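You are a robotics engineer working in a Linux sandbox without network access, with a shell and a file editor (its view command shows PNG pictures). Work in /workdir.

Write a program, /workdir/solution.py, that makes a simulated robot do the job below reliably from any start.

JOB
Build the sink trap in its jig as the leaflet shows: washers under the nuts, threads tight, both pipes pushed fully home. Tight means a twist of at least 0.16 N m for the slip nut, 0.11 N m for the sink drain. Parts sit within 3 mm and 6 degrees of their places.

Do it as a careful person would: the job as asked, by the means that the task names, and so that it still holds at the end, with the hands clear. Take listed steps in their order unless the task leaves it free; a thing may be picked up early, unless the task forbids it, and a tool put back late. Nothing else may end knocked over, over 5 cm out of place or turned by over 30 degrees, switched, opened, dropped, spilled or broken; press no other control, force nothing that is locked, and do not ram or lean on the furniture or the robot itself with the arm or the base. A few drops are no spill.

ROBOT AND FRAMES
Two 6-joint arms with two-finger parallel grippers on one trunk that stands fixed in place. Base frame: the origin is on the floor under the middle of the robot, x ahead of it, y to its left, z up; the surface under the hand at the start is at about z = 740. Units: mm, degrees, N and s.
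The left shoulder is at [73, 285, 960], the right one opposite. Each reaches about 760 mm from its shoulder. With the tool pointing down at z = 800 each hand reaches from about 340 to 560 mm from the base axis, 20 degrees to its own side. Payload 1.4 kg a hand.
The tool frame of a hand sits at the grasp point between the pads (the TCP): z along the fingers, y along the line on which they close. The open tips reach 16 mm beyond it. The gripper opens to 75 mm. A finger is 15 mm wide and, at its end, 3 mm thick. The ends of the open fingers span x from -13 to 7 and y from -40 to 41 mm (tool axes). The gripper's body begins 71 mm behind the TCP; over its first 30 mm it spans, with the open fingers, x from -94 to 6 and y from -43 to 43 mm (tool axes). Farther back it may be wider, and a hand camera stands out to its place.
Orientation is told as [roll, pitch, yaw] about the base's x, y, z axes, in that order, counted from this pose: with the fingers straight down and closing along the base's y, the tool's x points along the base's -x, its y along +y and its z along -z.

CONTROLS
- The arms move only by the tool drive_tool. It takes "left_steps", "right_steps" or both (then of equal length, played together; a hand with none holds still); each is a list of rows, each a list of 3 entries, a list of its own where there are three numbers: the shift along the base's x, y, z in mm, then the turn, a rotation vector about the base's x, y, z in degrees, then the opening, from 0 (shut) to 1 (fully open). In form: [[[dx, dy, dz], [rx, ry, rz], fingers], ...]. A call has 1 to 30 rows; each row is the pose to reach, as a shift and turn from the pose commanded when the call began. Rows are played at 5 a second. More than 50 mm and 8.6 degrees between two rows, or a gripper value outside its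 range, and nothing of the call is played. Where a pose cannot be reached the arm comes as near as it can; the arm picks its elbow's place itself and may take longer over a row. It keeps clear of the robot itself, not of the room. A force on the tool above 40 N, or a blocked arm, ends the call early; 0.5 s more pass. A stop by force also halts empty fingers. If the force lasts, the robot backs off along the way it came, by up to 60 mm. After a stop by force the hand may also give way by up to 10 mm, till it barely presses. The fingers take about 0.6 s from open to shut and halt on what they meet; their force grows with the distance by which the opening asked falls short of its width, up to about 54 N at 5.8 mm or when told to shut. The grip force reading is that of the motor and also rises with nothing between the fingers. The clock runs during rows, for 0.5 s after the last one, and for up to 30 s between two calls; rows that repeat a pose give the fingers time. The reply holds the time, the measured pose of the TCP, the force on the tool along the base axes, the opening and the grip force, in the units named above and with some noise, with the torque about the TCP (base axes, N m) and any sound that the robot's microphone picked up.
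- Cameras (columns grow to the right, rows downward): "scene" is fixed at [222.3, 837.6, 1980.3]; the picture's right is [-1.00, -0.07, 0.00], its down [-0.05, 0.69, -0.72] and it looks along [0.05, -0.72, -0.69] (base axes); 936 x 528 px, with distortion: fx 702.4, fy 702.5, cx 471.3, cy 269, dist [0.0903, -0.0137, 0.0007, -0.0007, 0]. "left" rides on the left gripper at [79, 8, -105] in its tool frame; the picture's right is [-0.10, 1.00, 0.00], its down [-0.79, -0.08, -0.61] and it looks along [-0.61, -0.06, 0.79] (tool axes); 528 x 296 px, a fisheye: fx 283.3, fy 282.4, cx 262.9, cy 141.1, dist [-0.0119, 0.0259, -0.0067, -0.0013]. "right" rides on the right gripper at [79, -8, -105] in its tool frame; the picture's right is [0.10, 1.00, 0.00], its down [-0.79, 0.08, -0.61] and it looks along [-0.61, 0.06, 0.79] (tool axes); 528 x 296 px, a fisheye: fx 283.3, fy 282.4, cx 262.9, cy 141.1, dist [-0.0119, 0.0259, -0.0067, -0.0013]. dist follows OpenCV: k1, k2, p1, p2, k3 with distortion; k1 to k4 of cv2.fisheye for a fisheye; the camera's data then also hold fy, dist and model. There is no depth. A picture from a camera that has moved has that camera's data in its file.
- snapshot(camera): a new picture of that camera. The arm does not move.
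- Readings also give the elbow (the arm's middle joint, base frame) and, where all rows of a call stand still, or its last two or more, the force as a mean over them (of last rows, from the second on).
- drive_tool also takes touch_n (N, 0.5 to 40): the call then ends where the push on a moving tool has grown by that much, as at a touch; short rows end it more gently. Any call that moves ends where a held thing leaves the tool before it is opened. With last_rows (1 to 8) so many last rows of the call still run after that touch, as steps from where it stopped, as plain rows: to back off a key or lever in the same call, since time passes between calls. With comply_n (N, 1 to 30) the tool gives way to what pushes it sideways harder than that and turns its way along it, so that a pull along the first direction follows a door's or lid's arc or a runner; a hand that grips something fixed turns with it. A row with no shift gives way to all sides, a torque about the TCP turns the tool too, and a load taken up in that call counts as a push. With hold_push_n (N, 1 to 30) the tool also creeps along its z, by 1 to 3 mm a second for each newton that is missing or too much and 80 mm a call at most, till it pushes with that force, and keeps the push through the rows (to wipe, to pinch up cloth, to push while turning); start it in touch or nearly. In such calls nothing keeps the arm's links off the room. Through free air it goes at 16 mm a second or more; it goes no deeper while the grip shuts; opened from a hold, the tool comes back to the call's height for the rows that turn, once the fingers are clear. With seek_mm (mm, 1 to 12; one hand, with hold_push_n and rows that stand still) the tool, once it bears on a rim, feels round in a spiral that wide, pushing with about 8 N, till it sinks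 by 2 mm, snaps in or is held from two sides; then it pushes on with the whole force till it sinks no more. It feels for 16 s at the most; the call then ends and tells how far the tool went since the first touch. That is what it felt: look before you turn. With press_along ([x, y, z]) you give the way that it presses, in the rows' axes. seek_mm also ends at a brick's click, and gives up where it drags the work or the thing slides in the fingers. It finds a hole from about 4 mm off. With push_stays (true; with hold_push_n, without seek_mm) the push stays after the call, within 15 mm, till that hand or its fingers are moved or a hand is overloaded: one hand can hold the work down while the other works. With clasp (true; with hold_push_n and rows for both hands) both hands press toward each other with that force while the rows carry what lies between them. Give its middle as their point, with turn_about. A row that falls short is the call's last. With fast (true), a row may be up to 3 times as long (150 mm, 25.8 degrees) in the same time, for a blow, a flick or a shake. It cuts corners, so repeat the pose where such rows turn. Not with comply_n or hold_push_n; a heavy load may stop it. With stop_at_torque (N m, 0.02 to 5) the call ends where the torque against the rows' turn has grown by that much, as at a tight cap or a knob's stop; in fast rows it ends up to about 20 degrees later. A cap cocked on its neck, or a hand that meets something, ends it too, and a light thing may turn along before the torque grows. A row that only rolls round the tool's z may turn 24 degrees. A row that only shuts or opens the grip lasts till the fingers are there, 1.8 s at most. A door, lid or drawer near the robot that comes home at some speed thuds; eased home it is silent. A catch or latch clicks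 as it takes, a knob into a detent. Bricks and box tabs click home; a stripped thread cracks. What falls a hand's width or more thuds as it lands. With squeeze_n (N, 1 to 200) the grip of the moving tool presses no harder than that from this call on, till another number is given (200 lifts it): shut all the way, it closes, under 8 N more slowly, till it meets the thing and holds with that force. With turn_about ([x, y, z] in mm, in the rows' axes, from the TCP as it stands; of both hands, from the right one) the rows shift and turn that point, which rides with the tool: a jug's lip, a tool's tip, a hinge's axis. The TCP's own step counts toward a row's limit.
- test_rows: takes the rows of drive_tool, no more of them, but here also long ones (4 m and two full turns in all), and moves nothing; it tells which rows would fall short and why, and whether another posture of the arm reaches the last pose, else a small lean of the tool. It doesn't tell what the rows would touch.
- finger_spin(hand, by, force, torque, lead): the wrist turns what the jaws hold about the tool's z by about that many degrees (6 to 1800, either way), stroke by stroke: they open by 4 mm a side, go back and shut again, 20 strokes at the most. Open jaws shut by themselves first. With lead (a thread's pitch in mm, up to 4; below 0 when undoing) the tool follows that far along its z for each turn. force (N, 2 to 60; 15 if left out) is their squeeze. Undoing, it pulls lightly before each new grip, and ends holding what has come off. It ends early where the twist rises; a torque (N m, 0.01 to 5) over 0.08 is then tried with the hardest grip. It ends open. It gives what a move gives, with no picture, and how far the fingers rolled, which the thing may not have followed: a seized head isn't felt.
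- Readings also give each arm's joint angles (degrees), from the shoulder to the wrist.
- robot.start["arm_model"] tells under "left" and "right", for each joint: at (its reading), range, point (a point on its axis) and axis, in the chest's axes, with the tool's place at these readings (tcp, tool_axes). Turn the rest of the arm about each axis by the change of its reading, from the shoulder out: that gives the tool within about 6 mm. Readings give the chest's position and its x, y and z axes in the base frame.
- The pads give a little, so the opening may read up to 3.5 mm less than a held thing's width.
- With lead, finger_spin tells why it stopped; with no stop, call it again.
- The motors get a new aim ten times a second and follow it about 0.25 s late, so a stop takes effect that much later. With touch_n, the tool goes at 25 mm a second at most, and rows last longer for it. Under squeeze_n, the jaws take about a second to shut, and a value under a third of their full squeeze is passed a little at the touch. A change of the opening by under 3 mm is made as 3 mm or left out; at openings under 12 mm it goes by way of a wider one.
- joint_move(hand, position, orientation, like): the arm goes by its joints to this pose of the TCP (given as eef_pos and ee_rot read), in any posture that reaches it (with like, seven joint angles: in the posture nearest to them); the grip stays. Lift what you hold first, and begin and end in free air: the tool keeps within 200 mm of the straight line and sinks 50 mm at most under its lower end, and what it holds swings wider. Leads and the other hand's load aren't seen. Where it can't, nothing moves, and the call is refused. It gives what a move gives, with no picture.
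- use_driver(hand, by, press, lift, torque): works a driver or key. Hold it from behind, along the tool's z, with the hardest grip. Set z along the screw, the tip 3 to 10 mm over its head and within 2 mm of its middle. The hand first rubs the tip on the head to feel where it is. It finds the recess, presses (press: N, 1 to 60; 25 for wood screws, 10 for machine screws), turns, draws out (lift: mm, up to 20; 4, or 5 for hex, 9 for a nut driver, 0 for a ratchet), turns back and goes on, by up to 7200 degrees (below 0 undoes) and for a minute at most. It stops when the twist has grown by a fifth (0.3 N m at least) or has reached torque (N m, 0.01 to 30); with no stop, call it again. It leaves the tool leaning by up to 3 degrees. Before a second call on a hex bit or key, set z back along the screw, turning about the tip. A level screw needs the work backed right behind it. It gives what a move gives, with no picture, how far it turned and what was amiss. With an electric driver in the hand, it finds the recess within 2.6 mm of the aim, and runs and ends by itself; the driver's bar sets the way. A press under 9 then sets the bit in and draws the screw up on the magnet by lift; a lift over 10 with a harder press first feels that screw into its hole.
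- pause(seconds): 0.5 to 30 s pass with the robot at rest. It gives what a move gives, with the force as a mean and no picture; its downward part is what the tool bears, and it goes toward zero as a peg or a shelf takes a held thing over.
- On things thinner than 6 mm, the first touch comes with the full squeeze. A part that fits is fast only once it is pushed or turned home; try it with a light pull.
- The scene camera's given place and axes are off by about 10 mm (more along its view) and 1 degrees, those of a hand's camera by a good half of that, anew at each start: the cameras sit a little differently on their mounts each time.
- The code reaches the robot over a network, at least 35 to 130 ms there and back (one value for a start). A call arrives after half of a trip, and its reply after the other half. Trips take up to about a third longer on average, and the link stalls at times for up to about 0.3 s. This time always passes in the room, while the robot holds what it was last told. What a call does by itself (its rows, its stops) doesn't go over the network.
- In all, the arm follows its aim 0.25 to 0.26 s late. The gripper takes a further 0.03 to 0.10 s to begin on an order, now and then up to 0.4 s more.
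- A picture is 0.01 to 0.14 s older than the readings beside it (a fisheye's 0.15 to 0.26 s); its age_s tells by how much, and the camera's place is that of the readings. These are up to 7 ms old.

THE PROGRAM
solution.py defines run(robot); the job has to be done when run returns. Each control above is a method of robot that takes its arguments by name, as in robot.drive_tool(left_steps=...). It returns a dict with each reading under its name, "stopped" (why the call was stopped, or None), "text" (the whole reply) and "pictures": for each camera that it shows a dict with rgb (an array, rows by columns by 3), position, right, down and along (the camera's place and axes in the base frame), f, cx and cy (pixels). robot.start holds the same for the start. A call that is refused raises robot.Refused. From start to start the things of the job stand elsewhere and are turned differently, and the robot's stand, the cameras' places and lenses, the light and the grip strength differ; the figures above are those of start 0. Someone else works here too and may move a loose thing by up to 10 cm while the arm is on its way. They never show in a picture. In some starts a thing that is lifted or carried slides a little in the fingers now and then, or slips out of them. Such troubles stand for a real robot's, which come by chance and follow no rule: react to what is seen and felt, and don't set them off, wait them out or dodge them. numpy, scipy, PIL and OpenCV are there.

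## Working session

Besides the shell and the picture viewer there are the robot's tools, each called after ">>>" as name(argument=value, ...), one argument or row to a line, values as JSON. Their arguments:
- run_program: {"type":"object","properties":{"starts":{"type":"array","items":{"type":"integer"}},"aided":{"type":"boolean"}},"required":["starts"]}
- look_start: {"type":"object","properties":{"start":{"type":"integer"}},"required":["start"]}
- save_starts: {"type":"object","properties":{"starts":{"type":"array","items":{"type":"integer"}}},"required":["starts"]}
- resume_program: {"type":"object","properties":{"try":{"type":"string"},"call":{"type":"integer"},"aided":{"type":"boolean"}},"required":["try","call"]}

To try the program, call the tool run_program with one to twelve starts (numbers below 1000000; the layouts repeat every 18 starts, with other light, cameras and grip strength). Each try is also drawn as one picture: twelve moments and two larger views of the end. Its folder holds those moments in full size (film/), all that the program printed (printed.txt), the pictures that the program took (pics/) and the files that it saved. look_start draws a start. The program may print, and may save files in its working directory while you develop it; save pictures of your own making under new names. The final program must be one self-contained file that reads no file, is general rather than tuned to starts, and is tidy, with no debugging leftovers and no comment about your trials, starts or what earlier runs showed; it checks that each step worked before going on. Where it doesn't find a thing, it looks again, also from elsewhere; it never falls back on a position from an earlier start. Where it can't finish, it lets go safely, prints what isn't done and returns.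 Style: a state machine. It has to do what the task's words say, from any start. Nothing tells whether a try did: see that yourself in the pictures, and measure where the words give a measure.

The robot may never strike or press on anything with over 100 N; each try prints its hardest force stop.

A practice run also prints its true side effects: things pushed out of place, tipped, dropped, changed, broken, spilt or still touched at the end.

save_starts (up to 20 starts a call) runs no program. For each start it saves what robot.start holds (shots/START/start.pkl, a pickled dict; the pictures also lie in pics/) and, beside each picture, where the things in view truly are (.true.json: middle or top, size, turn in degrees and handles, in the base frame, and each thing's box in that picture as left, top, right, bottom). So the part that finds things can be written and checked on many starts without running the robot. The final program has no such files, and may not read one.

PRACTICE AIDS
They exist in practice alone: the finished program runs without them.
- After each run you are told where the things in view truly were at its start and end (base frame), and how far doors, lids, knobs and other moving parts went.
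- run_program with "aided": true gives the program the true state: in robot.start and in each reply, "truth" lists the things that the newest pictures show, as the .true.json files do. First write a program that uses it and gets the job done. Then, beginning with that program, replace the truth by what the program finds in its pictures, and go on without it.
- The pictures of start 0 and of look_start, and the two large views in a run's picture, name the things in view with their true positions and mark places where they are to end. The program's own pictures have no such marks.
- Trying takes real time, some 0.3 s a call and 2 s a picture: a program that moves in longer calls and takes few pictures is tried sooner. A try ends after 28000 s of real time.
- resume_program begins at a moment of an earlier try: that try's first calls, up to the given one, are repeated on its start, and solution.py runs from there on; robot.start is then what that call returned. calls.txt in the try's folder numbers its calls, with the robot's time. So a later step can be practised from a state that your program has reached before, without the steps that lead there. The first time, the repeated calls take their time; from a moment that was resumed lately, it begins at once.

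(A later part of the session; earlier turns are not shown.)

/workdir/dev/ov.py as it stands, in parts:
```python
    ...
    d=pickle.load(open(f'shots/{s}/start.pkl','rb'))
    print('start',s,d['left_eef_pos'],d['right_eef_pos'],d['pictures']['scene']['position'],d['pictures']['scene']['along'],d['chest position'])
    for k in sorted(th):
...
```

View /workdir/dev/v.png

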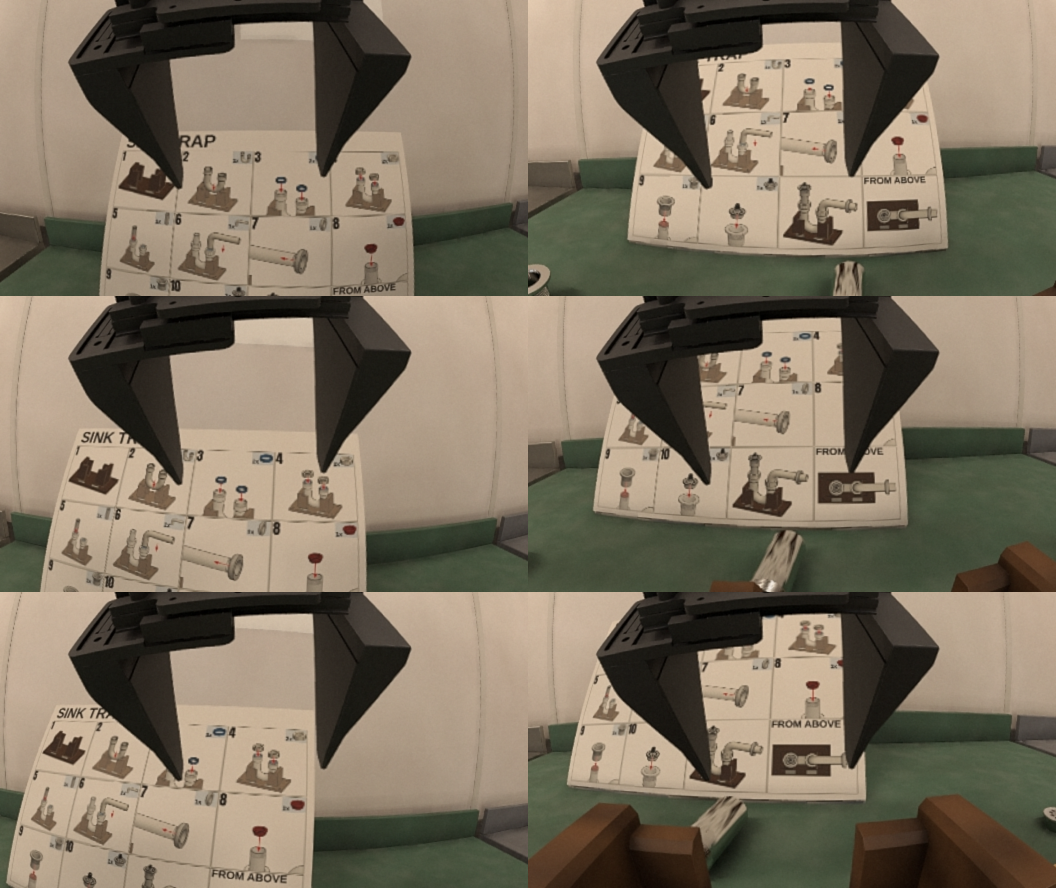

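```bash
cd /workdir; cat > dev/lib.py <<'E'
import numpy as np, cv2, json, pickle
from scipy.spatial.transform import Rotation as Rot
R0=np.diag([-1.,1,-1])
def rpy(a): return Rot.from_euler('xyz',a,degrees=True).as_matrix()@R0
def rv(v): return Rot.from_rotvec(np.array(v,float),degrees=True).as_matrix()
class Cam:
    def __init__(s,d):
        s.p=np.array(d['position'],float); R=np.array([d['right'],d['down'],d['along']],float).T
        u,_,vt=np.linalg.svd(R); s.R=u@vt
        s.f=np.array([d['f'],d.get('fy',d['f'])]); s.c=np.array([d['cx'],d['cy']]); s.k=np.array(d.get('dist',[0]*5),float); s.fish=d.get('model')=='fisheye'
        s.rgb=d.get('rgb')
    def pix(s,X):
        X=np.asarray(X,float); k=s.k
        if s.fish:
            r=np.hypot(X[...,0],X[...,1])+1e-9; t=np.arctan2(r,X[...,2]); t2=t*t
            d=t*(1+t2*(k[0]+t2*(k[1]+t2*(k[2]+t2*k[3]))))
            return X[...,:2]*(d/r)[...,None]*s.f+s.c
        x=X[...,0]/X[...,2];y=X[...,1]/X[...,2];r2=x*x+y*y;g=1+r2*(k[0]+r2*(k[1]+r2*k[4]))
        return np.stack([x*g+2*k[2]*x*y+k[3]*(r2+2*x*x),y*g+k[2]*(r2+2*y*y)+2*k[3]*x*y],-1)*s.f+s.c
    def proj(s,P): return s.pix((np.asarray(P,float)-s.p)@s.R)
    def ray(s,uv):
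        uv=np.asarray(uv,float); K=np.array([[s.f[0],0,s.c[0]],[0,s.f[1],s.c[1]],[0,0,1]])
        n=(cv2.fisheye.undistortPoints if s.fish else cv2.undistortPoints)(uv.reshape(-1,1,2),K,s.k).reshape(uv.shape)
        d=np.concatenate([n,np.ones(n.shape[:-1]+(1,))],-1)@s.R.T
        return d/np.linalg.norm(d,axis=-1,keepdims=True)
    def hit(s,uv,z):
        d=s.ray(uv); return s.p+d*((z-s.p[2])/d[...,2])[...,None]
def load(path):
    d=json.load(open(path.replace('.png','.json'))); d['rgb']=cv2.imread(path)[...,::-1].copy(); return Cam(d)
def grid(ims,n):
    ims=list(ims)
    while len(ims)%n: ims.append(np.zeros_like(ims[0]))
    return np.vstack([np.hstack(ims[i:i+n]) for i in range(0,len(ims),n)])
def show(im,name='v'): cv2.imwrite(f'/workdir/dev/{name}.png',np.ascontiguousarray(im[...,::-1]) if im.ndim==3 else im)
E
cd dev; python3 -c "
from lib import *
for s,uv in ((4,[[302,175],[485,190]]),(9,[[471,244],[631,228]]),(10,[[455,192],[613,179]])):
    c=load(f'../shots/{s}/pics/000_scene.png'); print(c.hit(uv,742))
c=load('../shots/4/pics/000_scene.png')
for uv in ([281,18],[496,36]):
  d=c.ray(np.array(uv,float))
  for z in (900,950,1000,1050): print(uv,c.hit(uv,z))
print(c.hit([[381,292],[493,295],[489,263]],752))
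"
```

```text
[[769.87342415 412.47221022 742.        ]
 [735.07267887 -14.81925216 742.        ]]
[[ 688.42397293  -28.09089558  742.        ]
 [ 725.92246798 -443.5834764   742.        ]]
[[ 728.40111646  -82.72206103  742.        ]
 [ 703.87305631 -503.77587157  742.        ]]
[281, 18] [1131.50249103  487.27900534  900.        ]
[281, 18] [1036.88278622  445.47640502  950.        ]
[281, 18] [ 942.26308142  403.6738047  1000.        ]
[281, 18] [ 847.64337661  361.87120437 1050.        ]
[496, 36] [1080.2535279   -34.96974798  900.        ]
[496, 36] [990.04575174 -31.81291706 950.        ]
[496, 36] [ 899.83797558  -28.65608614 1000.        ]
[496, 36] [ 809.63019941  -25.49925522 1050.        ]
[[452.72091056 185.68872978 752.        ]
 [450.47504605 -31.30350271 752.        ]
 [525.04492769 -23.63560968 752.        ]]
```

```bash
cd /workdir; cat > dev/rob.py <<'E'
from lib import *
class Arm:
    def __init__(s,robot,h): s.robot=robot; s.h=h; s.r=robot.start; s.g=1
    @property
    def p(s): return np.array(s.r[s.h+'_eef_pos'])
    @property
    def R(s): return rpy(s.r[s.h+'_ee_rot'])
    def step(s,d,w=(0,0,0),g=None,mm=35,hold=0,**kw):
        d=np.array(d,float);w=np.array(w,float)
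        if g is not None: s.g=g
        n=int(max(1,np.ceil(np.linalg.norm(d)/mm),np.ceil(np.linalg.norm(w)/8)))
        rows=[[list(d*(i+1)/n),list(w*(i+1)/n),s.g] for i in range(n)]
        rows+=[rows[-1]]*hold
        s.r=s.robot.drive_tool(**{s.h+'_steps':rows},**kw)
        if s.r['stopped']: print('stopped',s.r['stopped'])
        for k in s.r:
            if 'reach' in k: print(k,s.r[k])
        return s.r
    def go(s,p,R,n=2,**kw):
        for i in range(n):
            s.step(np.array(p)-s.p,Rot.from_matrix(R@s.R.T).as_rotvec(degrees=True),**kw)
        print(s.h,'go',np.round(p),'err',np.round(s.p-p,1),np.round(Rot.from_matrix(s.R@R.T).as_rotvec(degrees=True),1),s.r[s.h+'_joint angles'])
    def snap(s):
        s.robot.pause(seconds=.5)
        s.r=s.robot.snapshot(camera=s.h); return Cam(s.r['pictures'][s.h])
E
cat > solution.py <<'E'
import sys; sys.path.insert(0,'/workdir/dev')
from rob import *
def run(robot):
    a=Arm(robot,'right')
    a.go([500,-400,1000],rpy([0,-30,0]))
    for k,(z,dz) in enumerate(((955,30),(870,35),(790,55))):
        ys=[-390,-290,-190,-90][::1 if k%2==0 else -1]
        for y in ys:
            x=707-(y+235)*.09+(z+dz-740)*.3-45
            a.go([x,y,z+dz],rpy([0,-50 if k==0 else -45 if k==1 else -35,0]))
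            a.snap()
    a.go([550,-100,980],rpy([0,-30,0]))
E
```

```text
(no output)
```

>>> run_program(
  starts=[9],
)

```text
start 9: the program crashed; ended at 8 s after 6 calls; force stops 0; side effects: none; picture: runs/004_start9/film.png
truly, at the start (base frame, mm): trap bend middle [459.0, -20.0, 760.0], turned -92.0 degrees; slip washer middle [468.0, -390.0, 767.0], turned -99.0 degrees; slip washer middle [457.0, -460.0, 767.0], turned -99.0 degrees; wall flange middle [482.0, 249.0, 748.0], turned 103.0 degrees; tailpiece gasket middle [446.0, -529.0, 767.0], turned -99.0 degrees; drain strainer middle [427.0, -301.0, 757.0], turned 78.0 degrees; slip nut middle [663.0, 40.0, 750.0], turned 142.0 degrees; slip nut middle [582.0, 127.0, 750.0], turned 66.0 degrees; chrome tailpiece middle [452.0, -199.0, 768.0], turned -3.0 degrees; wall arm middle [477.0, -684.0, 756.0], turned -15.0 degrees; sink drain middle [750.0, 72.0, 759.0], turned -91.0 degrees; peg board middle [491.0, -470.0, 757.0], turned -99.0 degrees
truly, at the end (base frame, mm): trap bend middle [459.0, -20.0, 760.0], turned -92.0 degrees; slip washer middle [468.0, -390.0, 767.0], turned -99.0 degrees; slip washer middle [457.0, -460.0, 767.0], turned -99.0 degrees; wall flange middle [482.0, 249.0, 748.0], turned 103.0 degrees; tailpiece gasket middle [446.0, -529.0, 767.0], turned -99.0 degrees; drain strainer middle [427.0, -301.0, 757.0], turned 78.0 degrees; slip nut middle [663.0, 40.0, 750.0], turned 142.0 degrees; slip nut middle [582.0, 127.0, 750.0], turned 66.0 degrees; chrome tailpiece middle [452.0, -199.0, 768.0], turned -3.0 degrees; wall arm middle [477.0, -684.0, 756.0], turned -15.0 degrees; sink drain middle [750.0, 72.0, 759.0], turned -91.0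 degrees; trap leaflet middle [779.0, -250.0, 873.0], turned -84.0 degrees; peg board middle [491.0, -470.0, 757.0], turned -99.0 degrees
right go [ 500 -400 1000] err [-1.8 -0.8  1.3] [-0.  -0.1 -0.3] [-14.3, 21.9, 0.0, 75.7, 53.0, 83.0, -12.2]
right hand out of reach, approached as far as the arm can row 6 (row 6: the arm is stretched; short by 32.0 mm and 2.0 degrees)
right hand out of reach, approached as far as the arm can row 1 (row 1: the arm is stretched; short by 26.0 mm and 2.0 degrees)
right go [ 749. -390.  985.] err [-85.   -3.8  15.5] [ 0.   5.3 -0.3] [-10.2, 61.0, 0.0, 15.8, 59.0, 83.0, -7.1]
Traceback (most recent call last):
  File "solution.py", line 10, in run
    a.go([x,y,z+dz],rpy([0,-50 if k==0 else -45 if k==1 else -35,0]))
    ~~~~^^^^^^^^^^^^^^^^^^^^^^^^^^^^^^^^^^^^^^^^^^^^^^^^^^^^^^^^^^^^^
  File "/workdir/dev/rob.py", line 21, in go
    s.step(np.array(p)-s.p,Rot.from_matrix(R@s.R.T).as_rotvec(degrees=True),**kw)
                       ^^^
  File "/workdir/dev/rob.py", line 5, in p
    def p(s): return np.array(s.r[s.h+'_eef_pos'])
                              ~~~^^^^^^^^^^^^^^^^
KeyError: 'right_eef_pos'
```

```bash
cd /workdir/dev; cat >> lib.py <<'E'
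def Rx(a): c,s=np.cos(np.radians(a)),np.sin(np.radians(a)); return np.array([[1,0,0],[0,c,-s],[0,s,c]])
def Ry(a): c,s=np.cos(np.radians(a)),np.sin(np.radians(a)); return np.array([[c,0,s],[0,1,0],[-s,0,c]])
def Rz(a): c,s=np.cos(np.radians(a)),np.sin(np.radians(a)); return np.array([[c,-s,0],[s,c,0],[0,0,1]])
PAR=np.array([20,264,60,245,74,44.5,165.5,0,0])
def fk(h,j,P=PAR):
    s=1 if h=='right' else -1
    A=Rz(s*j[0]); t=j[1]+j[3]+j[4]
    R=A@Ry(t)@Rx(s*(j[5]-90))@Rz(s*j[6])
    p=np.array([60,-300*s,960])+A@(np.array([P[0],0,0])+Ry(j[1])@[0,0,P[1]]+Ry(j[1]+j[3])@[-P[2],0,P[3]]+Ry(t)@[P[7],0,P[4]])+R@[P[5],P[8],P[6]]
    return p,R
E
python3 -c "
from lib import *
import re
D=[]
for s in range(18):
    d=pickle.load(open(f'../shots/{s}/start.pkl','rb'))
    for h in('left','right'):
        m=d['arm_model'][h]
        p,R=fk(h,m['at']); 
        c=Cam(d['pictures'][h]); Rt=rpy(d[h+'_ee_rot'])
        if s<9: print(s,h,np.round(p-[0,0,960]-m['tcp'],1),np.round(Rot.from_matrix(R@np.array(m['tool_axes'])).as_rotvec(degrees=True),2),np.round(Rt.T@(c.p-d[h+'_eef_pos']),1),np.round(Rt.T@c.R[:,2],3),c.f,c.c,c.k)
t=open('../runs/003_start4/printed.txt').read()
for p,r,j in re.findall(r'left_eef_pos: (\[.*?\])\nleft_ee_rot: (\[.*?\]).*?left_joint angles: (\[.*?\])',t,re.S):
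    p,r,j=eval(p),eval(r),eval(j); q,R=fk('left',j); print(np.round(q-p,1),np.round(Rot.from_matrix(R@rpy(r).T).as_rotvec(degrees=True),2))
"
```

```text
0 left [-0.5 -0.   0.7] [ 0.01 -0.    0.01] [  79.3    8.6 -104.2] [-0.61  -0.058  0.79 ] [283.3 282.4] [262.9 141.1] [-0.0119  0.0259 -0.0067 -0.0013]
0 right [-0.5 -0.   0.8] [0. 0. 0.] [  78.8   -8.1 -105.1] [-0.61   0.061  0.79 ] [283.3 282.4] [262.9 141.1] [-0.0119  0.0259 -0.0067 -0.0013]
1 left [-0.5  0.1  0.8] [ 0.    0.01 -0.  ] [  80.1    7.3 -103.9] [-0.61  -0.059  0.79 ] [283.3 282.4] [262.9 141.1] [-0.0119  0.0259 -0.0067 -0.0013]
1 right [-0.5 -0.   0.8] [-0.   -0.01 -0.01] [  79.4   -7.4 -105.3] [-0.611  0.061  0.79 ] [283.3 282.4] [262.9 141.1] [-0.0119  0.0259 -0.0067 -0.0013]
2 left [-0.5 -0.   0.8] [-0.  0.  0.] [  78.6    7.4 -104.2] [-0.61  -0.058  0.791] [283.3 282.4] [262.9 141.1] [-0.0119  0.0259 -0.0067 -0.0013]
2 right [-0.5  0.   0.8] [ 0.   -0.   -0.01] [  79.7   -8.2 -105. ] [-0.609  0.06   0.791] [283.3 282.4] [262.9 141.1] [-0.0119  0.0259 -0.0067 -0.0013]
3 left [-0.5  0.   0.8] [-0.  0. -0.] [  78.9    8.8 -104.1] [-0.607 -0.062  0.792] [283.3 282.4] [262.9 141.1] [-0.0119  0.0259 -0.0067 -0.0013]
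3 right [-0.5  0.   0.8] [ 0.    0.   -0.01] [  78.8   -7.9 -105.3] [-0.608  0.058  0.792] [283.3 282.4] [262.9 141.1] [-0.0119  0.0259 -0.0067 -0.0013]
4 left [-0.5 -0.   0.8] [-0.   -0.01 -0.  ] [  78.3    7.9 -104.1] [-0.608 -0.061  0.792] [283.3 282.4] [262.9 141.1] [-0.0119  0.0259 -0.0067 -0.0013]
4 right [-0.5 -0.1  0.8] [-0. -0. -0.] [  79.1   -8.4 -105.5] [-0.608  0.059  0.792] [283.3 282.4] [262.9 141.1] [-0.0119  0.0259 -0.0067 -0.0013]
5 left [-0.5 -0.   0.9] [ 0.   -0.01  0.  ] [  79.5    8.7 -103.7] [-0.61 -0.06  0.79] [283.3 282.4] [262.9 141.1] [-0.0119  0.0259 -0.0067 -0.0013]
5 right [-0.5 -0.   0.8] [ 0. -0. -0.] [  78.6   -7.7 -105.6] [-0.609  0.06   0.791] [283.3 282.4] [262.9 141.1] [-0.0119  0.0259 -0.0067 -0.0013]
6 left [-0.5 -0.   0.8] [-0.  0.  0.] [  78.9    8.5 -104. ] [-0.61  -0.058  0.79 ] [283.3 282.4] [262.9 141.1] [-0.0119  0.0259 -0.0067 -0.0013]
6 right [-0.5 -0.   0.8] [-0.    0.01 -0.  ] [  78.9   -8.1 -105.4] [-0.61   0.061  0.79 ] [283.3 282.4] [262.9 141.1] [-0.0119  0.0259 -0.0067 -0.0013]
7 left [-0.5 -0.1  0.8] [-0. -0.  0.] [  80.     7.9 -103.8] [-0.609 -0.061  0.791] [283.3 282.4] [262.9 141.1] [-0.0119  0.0259 -0.0067 -0.0013]
7 right [-0.5 -0.   0.8] [ 0. -0.  0.] [  79.1   -7.2 -105.1] [-0.61   0.059  0.79 ] [283.3 282.4] [262.9 141.1] [-0.0119  0.0259 -0.0067 -0.0013]
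8 left [-0.5 -0.   0.9] [ 0.   -0.01  0.  ] [  78.6    7.1 -104.1] [-0.608 -0.06   0.791] [283.3 282.4] [262.9 141.1] [-0.0119  0.0259 -0.0067 -0.0013]
8 right [-0.5 -0.   0.8] [ 0. -0. -0.] [  79.7   -8.  -105.4] [-0.609  0.058  0.791] [283.3 282.4] [262.9 141.1] [-0.0119  0.0259 -0.0067 -0.0013]
[-1.   0.1 -0.1] [-0.    0.11 -0.12]
[-0.8  0.1  0.3] [-0.01 -0.03  0.06]
[-0.7  0.4  0.5] [ 0.04 -0.05  0.02]
[-0.6  0.3  0.2] [ 0.03 -0.03  0.03]
[-0.6 -0.  -0. ] [-0.04 -0.01  0.  ]
[-0.9  0.1  0.7] [-0.03 -0.04 -0.02]
[-0.6 -0.   0.3] [-0.02  0.04 -0.04]
```

```bash
cd /workdir/dev; sed -i 's/74,44.5,165.5,0,0/74,44.0,166.3,0,0/' lib.py; cat >> lib.py <<'E'
LO=np.array([-148,-88,2,-88,2,-118.]);HI=np.array([173,118,175,88,178,118.])
def ik(h,p,R):
    """-> (6 joints, margin deg) or None"""
    s=1 if h=='right' else -1
    W=np.asarray(p,float)-R@[44,0,166.3]-[60,-300*s,960]
    psi=np.degrees(np.arctan2(W[1],W[0])); M=Rz(-psi)@R
    b=np.degrees(np.arcsin(np.clip(-M[1,2],-1,1))); t=np.degrees(np.arctan2(M[0,2],M[2,2]))%360; c=np.degrees(np.arctan2(M[1,0],M[1,1]))
    if t>300: t-=360
    r=np.hypot(W[0],W[1])-20-74*np.sin(np.radians(t)); z=W[2]-74*np.cos(np.radians(t))
    L=np.hypot(60,245); cs=(r*r+z*z-264**2-L*L)/(2*264*L)
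    if abs(cs)>1: return None,-99
    e=np.arccos(cs); j2=np.degrees(np.arctan2(r,z)-np.arctan2(L*np.sin(e),264+L*np.cos(e))); j3=np.degrees(e)+13.76
    j=np.array([s*psi,j2,j3,t-j2-j3,90+s*b,s*c])
    return j,min((j-LO).min(),(HI-j).min(),j3-13.76)
E
sed -i "s/s.r=s.robot.snapshot(camera=s.h); return Cam(s.r\['pictures'\]\[s.h\])/return Cam(s.robot.snapshot(camera=s.h)['pictures'][s.h])/; s/        s.robot.pause(seconds=.5)/        s.r=s.robot.pause(seconds=.5)/" rob.py
python3 -c "
from lib import *
print(ik('right',[664,-393.8,1000.5],rpy([0,-44.7,-.3])))
for z in (760,800,850,900,950,1000):
  print(z,[max([x for x in range(300,900,5) if ik('right',[60+x,-300,z],rpy([0,-t,0]))[1]>3]+[0]) for t in (0,10,20,30,45,60,75,90)])
"
cat > ../solution.py <<'E'
import sys; sys.path.insert(0,'/workdir/dev')
from rob import *
def run(robot):
    a=Arm(robot,'right')
    a.go([500,-400,1000],rpy([0,-30,0]))
    for k,(z,dz,t) in enumerate(((955,75,68),(870,55,55),(790,55,42))):
        ys=[-390,-290,-190,-90][::1 if k%2==0 else -1]
        for y in ys:
            x=707-(y+235)*.09+(z+dz-740)*.3-40
            R=rpy([0,-t,6])
            while ik('right',[x,y,z+dz],R)[1]<12: x-=5
            a.go([x,y,z+dz],R)
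            a.snap()
    a.go([550,-100,980],rpy([0,-40,0]))
E
```

```text
(array([-10.21007211,  59.23917694,  19.26523192,  57.22619115,
        83.04695879,  -7.07892855]), np.float64(5.505231921172529))
760 [490, 530, 575, 615, 670, 720, 745, 750]
800 [485, 525, 570, 610, 670, 720, 750, 760]
850 [470, 515, 560, 600, 665, 715, 755, 770]
900 [445, 500, 540, 585, 655, 710, 750, 775]
950 [405, 470, 520, 565, 635, 700, 745, 775]
1000 [330, 425, 490, 540, 615, 680, 735, 765]
```

>>> run_program(
  starts=[9],
)

```text
start 9: the program ran to its end; ended at 49 s after 52 calls; force stops 0; side effects: none; picture: runs/005_start9/film.png
truly, at the start (base frame, mm): trap bend middle [459.0, -20.0, 760.0], turned -92.0 degrees; slip washer middle [468.0, -390.0, 767.0], turned -99.0 degrees; slip washer middle [457.0, -460.0, 767.0], turned -99.0 degrees; wall flange middle [482.0, 249.0, 748.0], turned 103.0 degrees; tailpiece gasket middle [446.0, -529.0, 767.0], turned -99.0 degrees; drain strainer middle [427.0, -301.0, 757.0], turned 78.0 degrees; slip nut middle [663.0, 40.0, 750.0], turned 142.0 degrees; slip nut middle [582.0, 127.0, 750.0], turned 66.0 degrees; chrome tailpiece middle [452.0, -199.0, 768.0], turned -3.0 degrees; wall arm middle [477.0, -684.0, 756.0], turned -15.0 degrees; sink drain middle [750.0, 72.0, 759.0], turned -91.0 degrees; peg board middle [491.0, -470.0, 757.0], turned -99.0 degrees
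truly, at the end (base frame, mm): trap bend middle [459.0, -20.0, 760.0], turned -92.0 degrees; slip washer middle [468.0, -390.0, 767.0], turned -99.0 degrees; slip washer middle [457.0, -460.0, 767.0], turned -99.0 degrees; wall flange middle [482.0, 249.0, 748.0], turned 103.0 degrees; tailpiece gasket middle [446.0, -529.0, 767.0], turned -99.0 degrees; drain strainer middle [427.0, -301.0, 757.0], turned 78.0 degrees; slip nut middle [663.0, 40.0, 750.0], turned 142.0 degrees; slip nut middle [582.0, 127.0, 750.0], turned 66.0 degrees; chrome tailpiece middle [452.0, -199.0, 768.0], turned -3.0 degrees; wall arm middle [477.0, -684.0, 756.0], turned -15.0 degrees; sink drain middle [750.0, 72.0, 759.0], turned -91.0 degrees; trap leaflet middle [779.0, -250.0, 873.0], turned -84.0 degrees; peg board middle [491.0, -470.0, 757.0], turned -99.0 degrees
right go [ 500 -400 1000] err [-1.8 -0.8  1.3] [-0.  -0.1 -0.3] [-14.3, 21.9, 0.0, 75.7, 53.0, 83.0, -12.2]
right go [ 743. -390. 1030.] err [ -2.2  -1.  -42. ] [ 1.3  5.1 -0.1] [-11.0, 61.3, 0.0, 31.0, 25.9, 74.2, -6.2]
right go [ 754. -290. 1030.] err [ 2.2  3.6 24.7] [-0.  -3.   0.3] [-0.1, 57.6, 0.0, 29.3, 22.3, 84.1, -2.4]
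right go [ 745. -190. 1030.] err [-0.5 -0.8 -6.9] [-0.2  0.9 -0.8] [10.0, 58.0, 0.0, 32.6, 22.4, 94.5, 1.7]
right go [ 721.  -90. 1030.] err [-1.  -4.2  6.1] [ 0.1 -0.5 -0.8] [20.3, 58.7, 0.0, 29.2, 24.3, 104.0, 5.7]
right go [704. -90. 925.] err [ 0.3  0.4 -1.4] [0.1 0.1 0.2] [20.3, 65.2, 0.0, 32.3, 28.5, 101.5, 8.4]
right go [ 718. -190.  925.] err [-1.4  2.9 -8.7] [0.2 0.9 0.7] [10.3, 58.9, 0.0, 45.7, 21.4, 92.7, 2.3]
right go [ 727. -290.  925.] err [3.2 1.8 5.5] [-0.  -1.2  0.9] [-0.2, 58.1, 0.0, 45.3, 20.6, 84.2, -4.0]
right go [ 731. -390.  925.] err [-1.5  2.3 -3.9] [0.5 1.2 0.9] [-10.3, 67.2, 0.0, 28.1, 32.1, 75.8, -9.9]
right go [ 702. -390.  845.] err [ 0.1  0.  -1.6] [-0.   0.2  0.3] [-9.9, 74.2, 0.0, 24.7, 40.4, 79.3, -12.2]
right go [ 703. -290.  845.] err [ 0.1 -0.8 -1. ] [-0.2  0.2 -0.4] [0.2, 68.0, 0.0, 37.2, 33.2, 86.5, -4.1]
right go [ 694. -190.  845.] err [-1.2 -3.2 -3.7] [-0.3  0.4 -0.9] [10.3, 67.5, 0.0, 38.6, 32.3, 93.6, 3.7]
right go [670. -90. 845.] err [ 4.8 -3.  11.3] [ 0.2 -1.3 -0.4] [20.4, 69.8, 0.0, 31.5, 36.4, 100.1, 11.0]
right go [ 550 -100  980] err [-3.6  1.1 -9.9] [-0.4  1.5 -0. ] [25.9, 34.3, 0.0, 67.2, 43.0, 106.1, 20.6]
```

```bash
cd /workdir/dev; ls ../runs/005_start9/pics | grep right.png | tr '\n' ' '; python3 -c "
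from lib import *
import glob
fs=sorted(glob.glob('../runs/005_start9/pics/*_right.png'))[1:]
ims=[cv2.imread(f)[::-1,::-1,::-1] for f in fs]
ims=ims[0:4][::-1]+ims[4:8]+ims[8:][::-1]
ims=[cv2.resize(i[90:,110:420],None,fx=1.5,fy=1.5,interpolation=cv2.INTER_CUBIC) for i in ims]
show(cv2.convertScaleAbs(grid(ims,4),alpha=1.3))
"
```

```text
000_right.png 007_right.png 012_right.png 016_right.png 021_right.png 025_right.png 030_right.png 035_right.png 039_right.png 044_right.png 048_right.png 053_right.png 058_right.png 
```

View /workdir/dev/v.png

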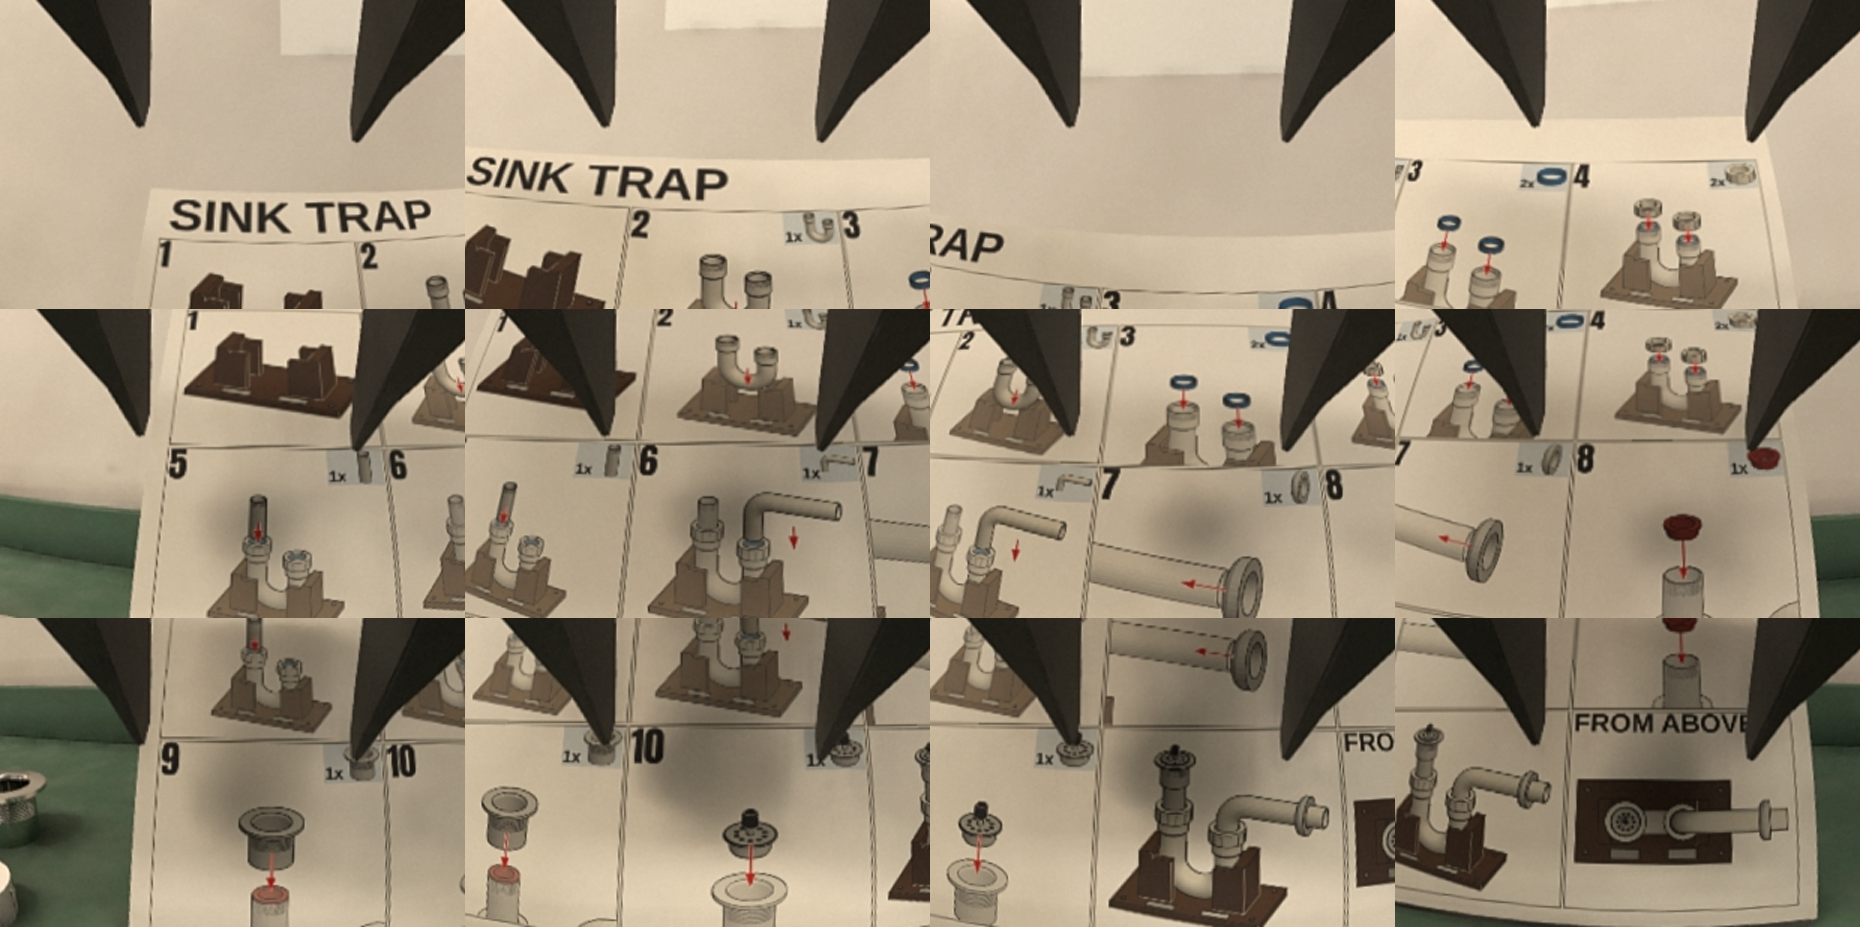

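```bash
cd /workdir/dev; python3 -c "
from lib import *
def cr(n,x0,y0,x1,y1,k):
    i=cv2.imread(f'../runs/005_start9/pics/{n:03d}_right.png')[::-1,::-1,::-1][y0:y1,x0:x1]
    return cv2.resize(i,None,fx=k,fy=k,interpolation=cv2.INTER_LANCZOS4)
a=[cr(44,210,150,390,280,4),cr(48,215,165,395,295,4),cr(35,210,166,390,296,4),cr(39,230,166,410,296,4)]
show(cv2.convertScaleAbs(grid(a,2),alpha=1.5))
"
```

```text
(no output)
```

View /workdir/dev/v.png

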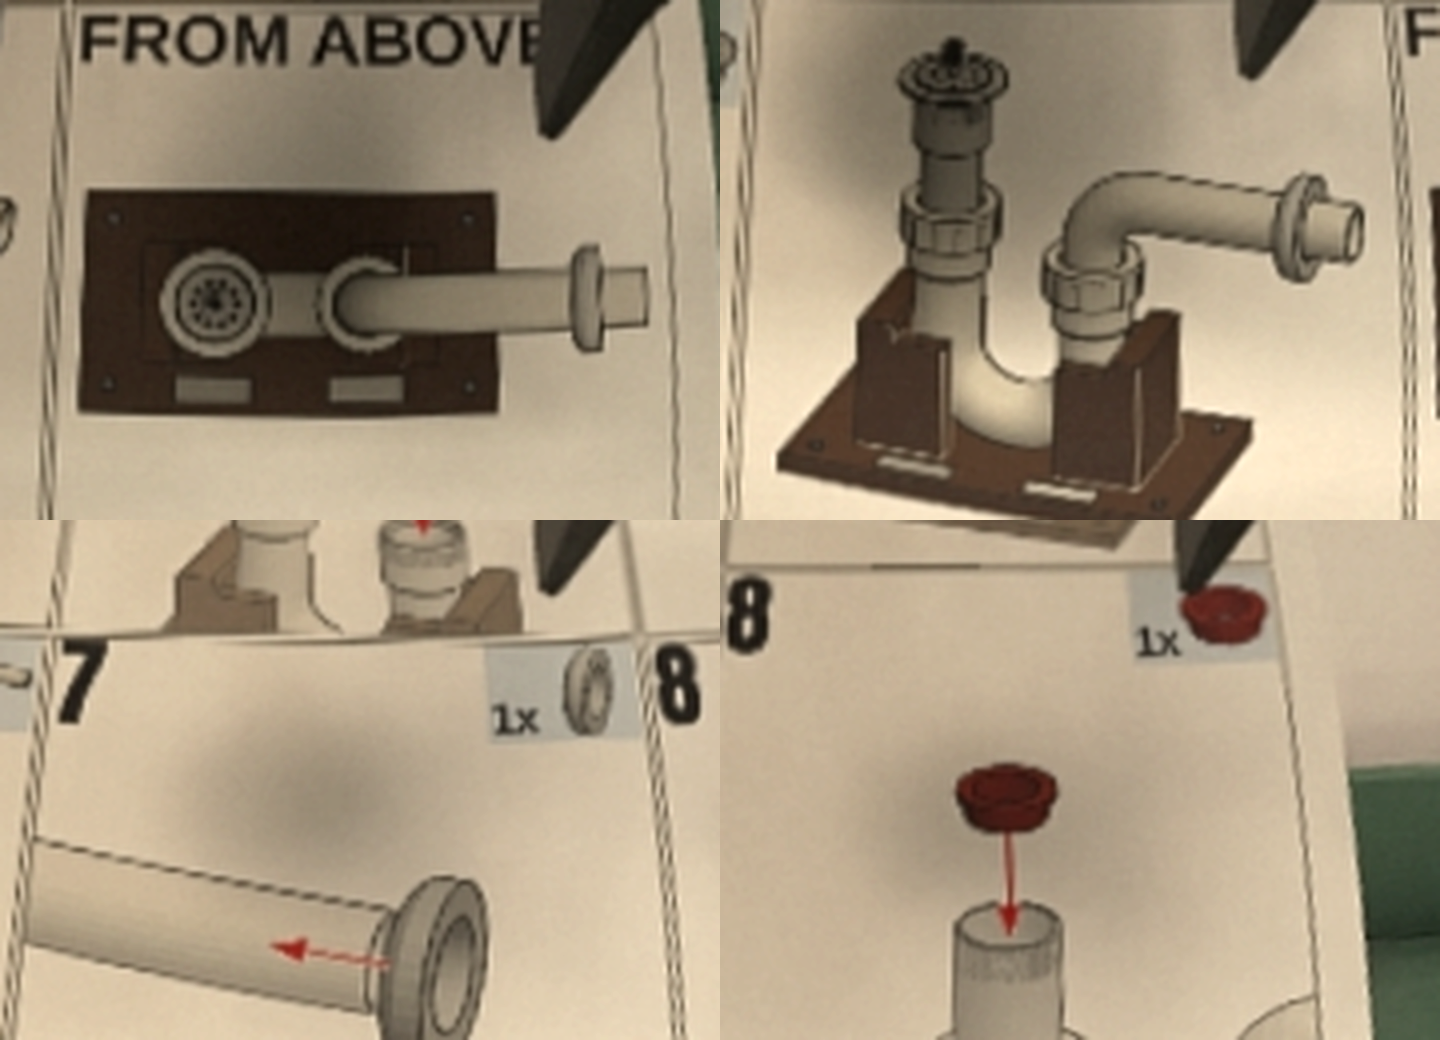

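```bash
cd /workdir/dev; cat > rob.py <<'E'
from lib import *
import time
def j7(q): return [q[0],q[1],0,q[2],q[3],q[4],q[5]]
def j6(j): return np.array([j[0],j[1],j[3],j[4],j[5],j[6]])
def torpy(R): return Rot.from_matrix(R@R0.T).as_euler('xyz',degrees=True)
LOG=[]
def save(): pickle.dump(LOG,open('log.pkl','wb'))
class Arm:
    def __init__(s,robot,h): s.robot=robot; s.h=h; s.r=robot.start; s.g=1; s.cp=s.p; s.cR=s.R
    @property
    def p(s): return np.array(s.r[s.h+'_eef_pos'])
    @property
    def R(s): return rpy(s.r[s.h+'_ee_rot'])
    @property
    def q(s): return j6(s.r[s.h+'_joint angles'])
    @property
    def cq(s): return ik(s.h,s.cp,s.cR)[0]
    def log(s,kind,**kw):
        if s.r['stopped']: print('stopped',s.r['stopped'])
        for k in s.r:
            if 'reach' in k: print(k,s.r[k])
        LOG.append(dict(kind=kind,h=s.h,cp=s.cp,cR=s.cR,cq=s.cq,q=s.q,p=s.p,R=s.R,r={k:v for k,v in s.r.items() if k!='pictures'},real=time.time(),**kw))
    def jm(s,p,R):
        s.r=s.robot.joint_move(hand=s.h,position=list(map(float,p)),orientation=list(torpy(R)))
        s.cp=np.array(p,float);s.cR=R;s.log('jm')
    def path(s,poses,g=None,**kw):
        if g is not None: s.g=g
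        rows=[[list(p-s.cp),list(Rot.from_matrix(R@s.cR.T).as_rotvec(degrees=True)),s.g] for p,R in poses]
        s.r=s.robot.drive_tool(**{s.h+'_steps':rows},**kw)
        s.cp,s.cR=poses[-1]; s.log('path',n=len(rows))
    def cmd(s,p,R,mm=35,deg=7,hold=0,**kw):
        d=np.array(p,float)-s.cp; w=Rot.from_matrix(R@s.cR.T).as_rotvec(degrees=True)
        n=int(max(1,np.ceil(np.linalg.norm(d)/mm),np.ceil(np.linalg.norm(w)/deg)))
        ps=[(s.cp+d*(i+1)/n,rv(w*(i+1)/n)@s.cR) for i in range(n)]
        s.path(ps+[ps[-1]]*hold,**kw)
    def cmdq(s,q,**kw): s.cmd(*fk(s.h,j7(q)),**kw)
    def pause(s,t=.5): s.r=s.robot.pause(seconds=t); s.log('pause')
    def snap(s,cam=None):
        r=s.robot.snapshot(camera=cam or s.h); d=r['pictures'][cam or s.h]
        s.log('snap',pic=d,truth=r.get('truth')); return Cam(d)
def view(h,tgt,dist,yaw,tilt,off=14):
    R=Rz(yaw)@Ry(-tilt)@R0
    a=np.radians(37.6-off); d=R@np.array([-np.sin(a),0,np.cos(a)])
    cam=np.array(tgt,float)-d*dist
    return cam-R@np.array([79,8 if h=='left' else -8,-105]),R
E
cat > ../solution.py <<'E'
import sys; sys.path.insert(0,'/workdir/dev')
from rob import *
def run(robot):
    rng=np.random.default_rng(0)
    for h in('left','right'):
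        a=Arm(robot,h); s=1 if h=='right' else -1
        home=(np.array([350,-s*330,950.]),rpy([0,-20,0]))
        a.jm(*home); a.pause(); a.pause(2)
        n=0
        while n<18:
            p,R=view(h,[490,77,780],rng.uniform(210,330),s*25+rng.uniform(-70,70),rng.uniform(0,50),rng.uniform(8,18))
            q,m=ik(h,p,R)
            if m<10 or p[2]<865 or p[0]<250: continue
            n+=1
            a.cmd(p,R); a.pause(); a.snap()
            if n%3==0:
                for k in range(4):
                    a.cmdq(q+rng.normal(size=6)*[.6,.6,.6,1,1,1]*(k%2+1)); a.pause()
                a.snap()
        a.cmd(*home)
    save()
E
```

```text
(no output)
```

>>> run_program(
  starts=[4],
  aided=true,
)

```text
start 4: the program ran to its end; ended at 229 s after 224 calls; force stops 0; side effects: none; picture: runs/006_start4/film.png
truly, at the start (base frame, mm): trap bend middle [439.0, 243.0, 760.0], turned -82.0 degrees; slip washer middle [448.0, -98.0, 767.0], turned -98.0 degrees; slip washer middle [438.0, -167.0, 767.0], turned -98.0 degrees; wall flange middle [410.0, 603.0, 748.0], turned 153.0 degrees; tailpiece gasket middle [428.0, -236.0, 767.0], turned -98.0 degrees; drain strainer middle [606.0, -209.0, 757.0], turned 178.0 degrees; slip nut middle [515.0, 454.0, 750.0], turned -87.0 degrees; slip nut middle [533.0, 554.0, 750.0], turned 168.0 degrees; chrome tailpiece middle [640.0, 131.0, 756.0], turned 165.0 degrees; wall arm middle [462.0, -400.0, 756.0], turned 20.0 degrees; sink drain middle [606.0, 433.0, 759.0], turned -42.0 degrees; peg board middle [472.0, -177.0, 757.0], turned -98.0 degrees
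truly, at the end (base frame, mm): trap bend middle [439.0, 243.0, 760.0], turned -82.0 degrees; slip washer middle [448.0, -98.0, 767.0], turned -98.0 degrees; slip washer middle [438.0, -167.0, 767.0], turned -98.0 degrees; wall flange middle [410.0, 603.0, 748.0], turned 153.0 degrees; tailpiece gasket middle [428.0, -236.0, 767.0], turned -98.0 degrees; drain strainer middle [606.0, -209.0, 757.0], turned 178.0 degrees; slip nut middle [515.0, 454.0, 750.0], turned -87.0 degrees; slip nut middle [533.0, 554.0, 750.0], turned 168.0 degrees; chrome tailpiece middle [640.0, 131.0, 756.0], turned 165.0 degrees; wall arm middle [462.0, -400.0, 756.0], turned 20.0 degrees; sink drain middle [606.0, 433.0, 759.0], turned -42.0 degrees; peg board middle [472.0, -177.0, 757.0], turned -98.0 degrees
```

```bash
cd /workdir/dev; python3 -c "
from rob import *
import glob
np.set_printoptions(precision=2,suppress=True,linewidth=200)
L=pickle.load(open(sorted(glob.glob('../runs/*/log.pkl'))[-1],'rb'))
pc=None;pq=None
for l in L[:75]:
    if l['kind']=='snap': continue
    if l['kind']=='pause': print('      pause',l['q']-pq) if abs(l['q']-pq).max()>.15 else 0
    else: print(l['kind'],l.get('n'),'dc',l['cq']-pc if pc is not None else '','e',l['q']-l['cq'],(l['p']-l['cp']).round(1),l['r'][l['h']+'_contact_force'])
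    pc=l['cq'];pq=l['q']
"
```

```text
jm None dc  e [ 0.04  0.78 -0.91  3.23  0.93  1.36] [-9.8  0.4 -1.2] [3.3, -0.3, 1.4]
      pause [ 0.   0.   0.  -2.5 -0.3 -0.9]
path 9 dc [ 32.72  47.52 -57.6   28.21   1.08 -24.87] e [ 0.02 -0.94  0.78 -1.88 -0.15  1.33] [ 3.6 -3.5  2.3] [-5.0, 2.0, -1.7]
      pause [ 0.1  0.   0.   1.4  0.  -0.8]
path 14 dc [ 21.26  -7.24  14.02 -10.52  30.92 109.79] e [-0.04 -1.3   1.36 -1.36 -1.38 -2.26] [-3.1 -1.8  2.8] [-2.7, 3.4, -1.9]
      pause [ 0.   0.  -0.2  0.6  0.5  1.9]
path 18 dc [ -47.28    0.63    8.95   -4.2   -66.36 -168.85] e [ 0.14 -0.63  0.31 -2.05  1.18  3.  ] [5.  2.  2.3] [-4.1, -1.7, -1.1]
      pause [ 0.  -0.1  0.1  1.9 -0.3 -2.3]
path 1 dc [-0.33 -0.19  0.25  1.04 -0.13  1.37] e [ 0.26 -0.44  0.06 -0.2   0.91 -0.57] [1.2 0.7 2.1] [-3.7, -0.4, -0.8]
      pause [ 0.   0.   0.   0.2 -0.1  0. ]
path 1 dc [-0.47  0.61  0.84 -0.85 -1.36 -3.21] e [ 0.34 -1.16 -0.67  0.56  1.27  1.14] [1.5 0.9 9.4] [0.4, -0.6, 0.8]
      pause [-0.1  0.   0.1 -0.3 -0.5 -0.6]
path 1 dc [ 0.52 -0.29 -1.69 -0.4   1.33  2.38] e [-0.09 -0.77  0.91  0.46 -0.46 -0.94] [-4.9 -0.6  2.1] [-4.4, 0.0, -0.2]
      pause [ 0.   0.  -0.1  0.   0.   0.4]
path 1 dc [ 0.53  0.29 -0.18 -0.05  1.73  2.45] e [-0.42 -0.96  0.69  0.61 -0.99 -1.09] [-3.3  0.7  4.9] [-4.7, 0.6, -1.3]
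      pause [ 0.1  0.1 -0.2  0.   0.4  0.7]
path 6 dc [ 18.01 -24.27  34.46 -35.48  20.03  59.06] e [-0.33  1.01 -0.57  1.18 -1.82 -2.55] [-3.  -0.9 -4.3] [3.2, -1.1, -0.1]
      pause [ 0.1  0.   0.1 -0.7  1.1  2. ]
path 12 dc [ 13.08  33.99 -59.49  46.03  24.84  88.72] e [-0.2  -1.39  1.12 -1.95 -0.56 -2.16] [ 3.8 -1.2  6.2] [-4.3, 3.6, -1.2]
      pause [0.  0.  0.  1.  0.  1.5]
path 17 dc [ -18.11  -12.6    16.17   -3.1   -26.02 -133.36] e [ 0.3   1.32  0.75 -1.05  0.86  2.5 ] [ -1.4   0.2 -12.6] [0.1, 0.4, -1.3]
      pause [ 0.   0.  -0.1  0.6 -0.3 -1.9]
path 1 dc [ 0.26  0.42 -0.71 -0.66 -0.44 -1.17] e [0.15 0.9  0.66 0.21 0.8  0.77] [-4.7  2.6 -9.5] [-0.5, 0.4, -1.0]
      pause [-0.1  0.   0.   0.  -0.1 -0.3]
path 1 dc [ 1.83 -1.01  1.11  0.14  3.6   3.81] e [-0.28  1.31 -0.14 -0.13 -1.01 -1.04] [ 1.1 -1.  -8.4] [2.9, -1.0, 0.3]
      pause [ 0.1 -0.1  0.   0.   0.7  0.7]
path 1 dc [-1.71 -0.73 -0.36  1.2  -2.16 -3.26] e [ 0.22  1.34  0.12 -0.63  0.86  0.91] [  0.9   0.3 -10.3] [2.4, -0.3, -0.3]
      pause [ 0.   0.   0.   0.1 -0.2 -0.5]
path 1 dc [ 1.81 -0.26 -0.83  1.19 -0.91  4.62] e [-0.18  1.2   1.05 -1.02  0.96 -1.11] [  1.3   4.2 -12.8] [2.8, -0.6, -0.9]
      pause [ 0.1  0.   0.   0.1 -0.1  0.8]
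path 15 dc [ 20.8   -0.83   8.75 -15.59  32.09 118.21] e [-0.29 -0.97  1.1  -1.23 -1.23 -2.12] [-0.7 -0.2  2.5] [-4.2, 2.6, -2.2]
      pause [ 0.   0.  -0.1  0.5  0.5  1.7]
path 2 dc [ 8.58 -5.05  6.76  1.    5.58 13.57] e [ 0.23  1.28 -0.66 -0.43 -1.2  -1.09] [-0.6 -5.8 -5.7] [2.4, -3.4, 0.6]
      pause [ 0.  -0.1  0.2  0.   0.5  0.7]
path 16 dc [ -29.97    7.53  -16.3    13.32  -37.89 -132.91] e [ 0.2  -0.84  0.54 -1.25  0.89  2.32] [ 2.2 -0.2  3.9] [-5.2, 1.2, -2.0]
      pause [ 0.   0.1 -0.1  1.  -0.4 -1.8]
path 1 dc [ 0.47  0.51  0.04 -1.43 -0.14 -0.77] e [-0.07 -1.05  0.49  0.78  0.62  0.69] [-4.5  3.2  5.2] [-4.0, 0.8, -1.2]
path 1 dc [-2.18 -0.2  -0.73 -0.63 -1.95  1.31] e [ 0.11 -0.65  0.92  0.91  0.97 -0.42] [-6.2  3.8  0.5] [-4.9, 0.0, -1.8]
      pause [-0.1  0.  -0.2  0.  -0.4  0. ]
path 1 dc [1.92 0.48 0.67 3.1  3.49 0.61] e [-0.21 -1.24  0.25 -1.19 -1.02 -0.53] [ 4.6 -3.   8.1] [-1.7, 0.0, 0.3]
      pause [0.1 0.  0.  0.2 0.4 0.1]
path 1 dc [-3.05  0.68  0.42 -0.19 -0.66 -0.38] e [ 0.24 -1.22 -0.37 -0.5  -0.06  0.05] [ 4.1 -2.4 10.4] [-0.6, 0.8, 1.3]
path 14 dc [ 26.74  -7.62   7.06  -5.71  27.69 120.53] e [-0.1  -1.2   0.87 -1.09 -1.04 -2.27] [-0.8 -1.2  4.9] [-3.6, 3.8, -1.7]
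      pause [ 0.   0.  -0.1  0.7  0.4  2. ]
path 3 dc [ 7.25  4.66 -0.2  -2.11 12.34 21.5 ] e [-0.14 -1.16  1.07  0.72 -1.88 -2.07] [-8.8  3.8  2.2] [-2.9, 4.0, -1.3]
      pause [ 0.   0.  -0.1  0.   0.9  1.5]
path 6 dc [  4.65 -29.88  57.02 -55.69   9.83 -35.06] e [ 0.01  0.82 -0.55  3.41 -0.72  1.98] [-7.7  4.6 -8. ] [1.5, -2.8, -0.7]
      pause [ 0.  -0.1  0.  -2.2  0.2 -1.3]
path 1 dc [-0.88  0.62 -1.16 -0.24 -0.2  -1.04] e [ 0.49  0.2   0.51  1.14 -0.31  0.93] [-6.9  2.  -6.3] [-0.1, -0.6, -0.6]
      pause [-0.1  0.   0.  -0.2  0.  -0.2]
path 1 dc [ 1.62 -0.86  0.64  1.28 -0.75  3.82] e [-0.13  0.76 -0.03 -0.44  0.44 -1.  ] [ 1.7  2.  -3.1] [1.5, -1.4, -2.1]
      pause [0.1 0.  0.  0.  0.  0.6]
path 1 dc [-0.52 -0.04 -0.64 -2.35  2.04 -2.83] e [ 0.19  0.8   0.52  1.41 -0.9   1.13] [ -8.2   3.1 -11.6] [-0.4, 0.7, -1.5]
      pause [ 0.   0.   0.  -0.1  0.2 -0.3]
path 1 dc [-0.55  2.26 -0.37  0.14 -2.03  1.22] e [ 0.45 -0.66  0.79  1.08  1.03 -0.09] [-5.5  5.8 -1.9] [-1.1, 1.9, 0.1]
      pause [ 0.   0.1  0.   0.  -0.2  0.1]
```

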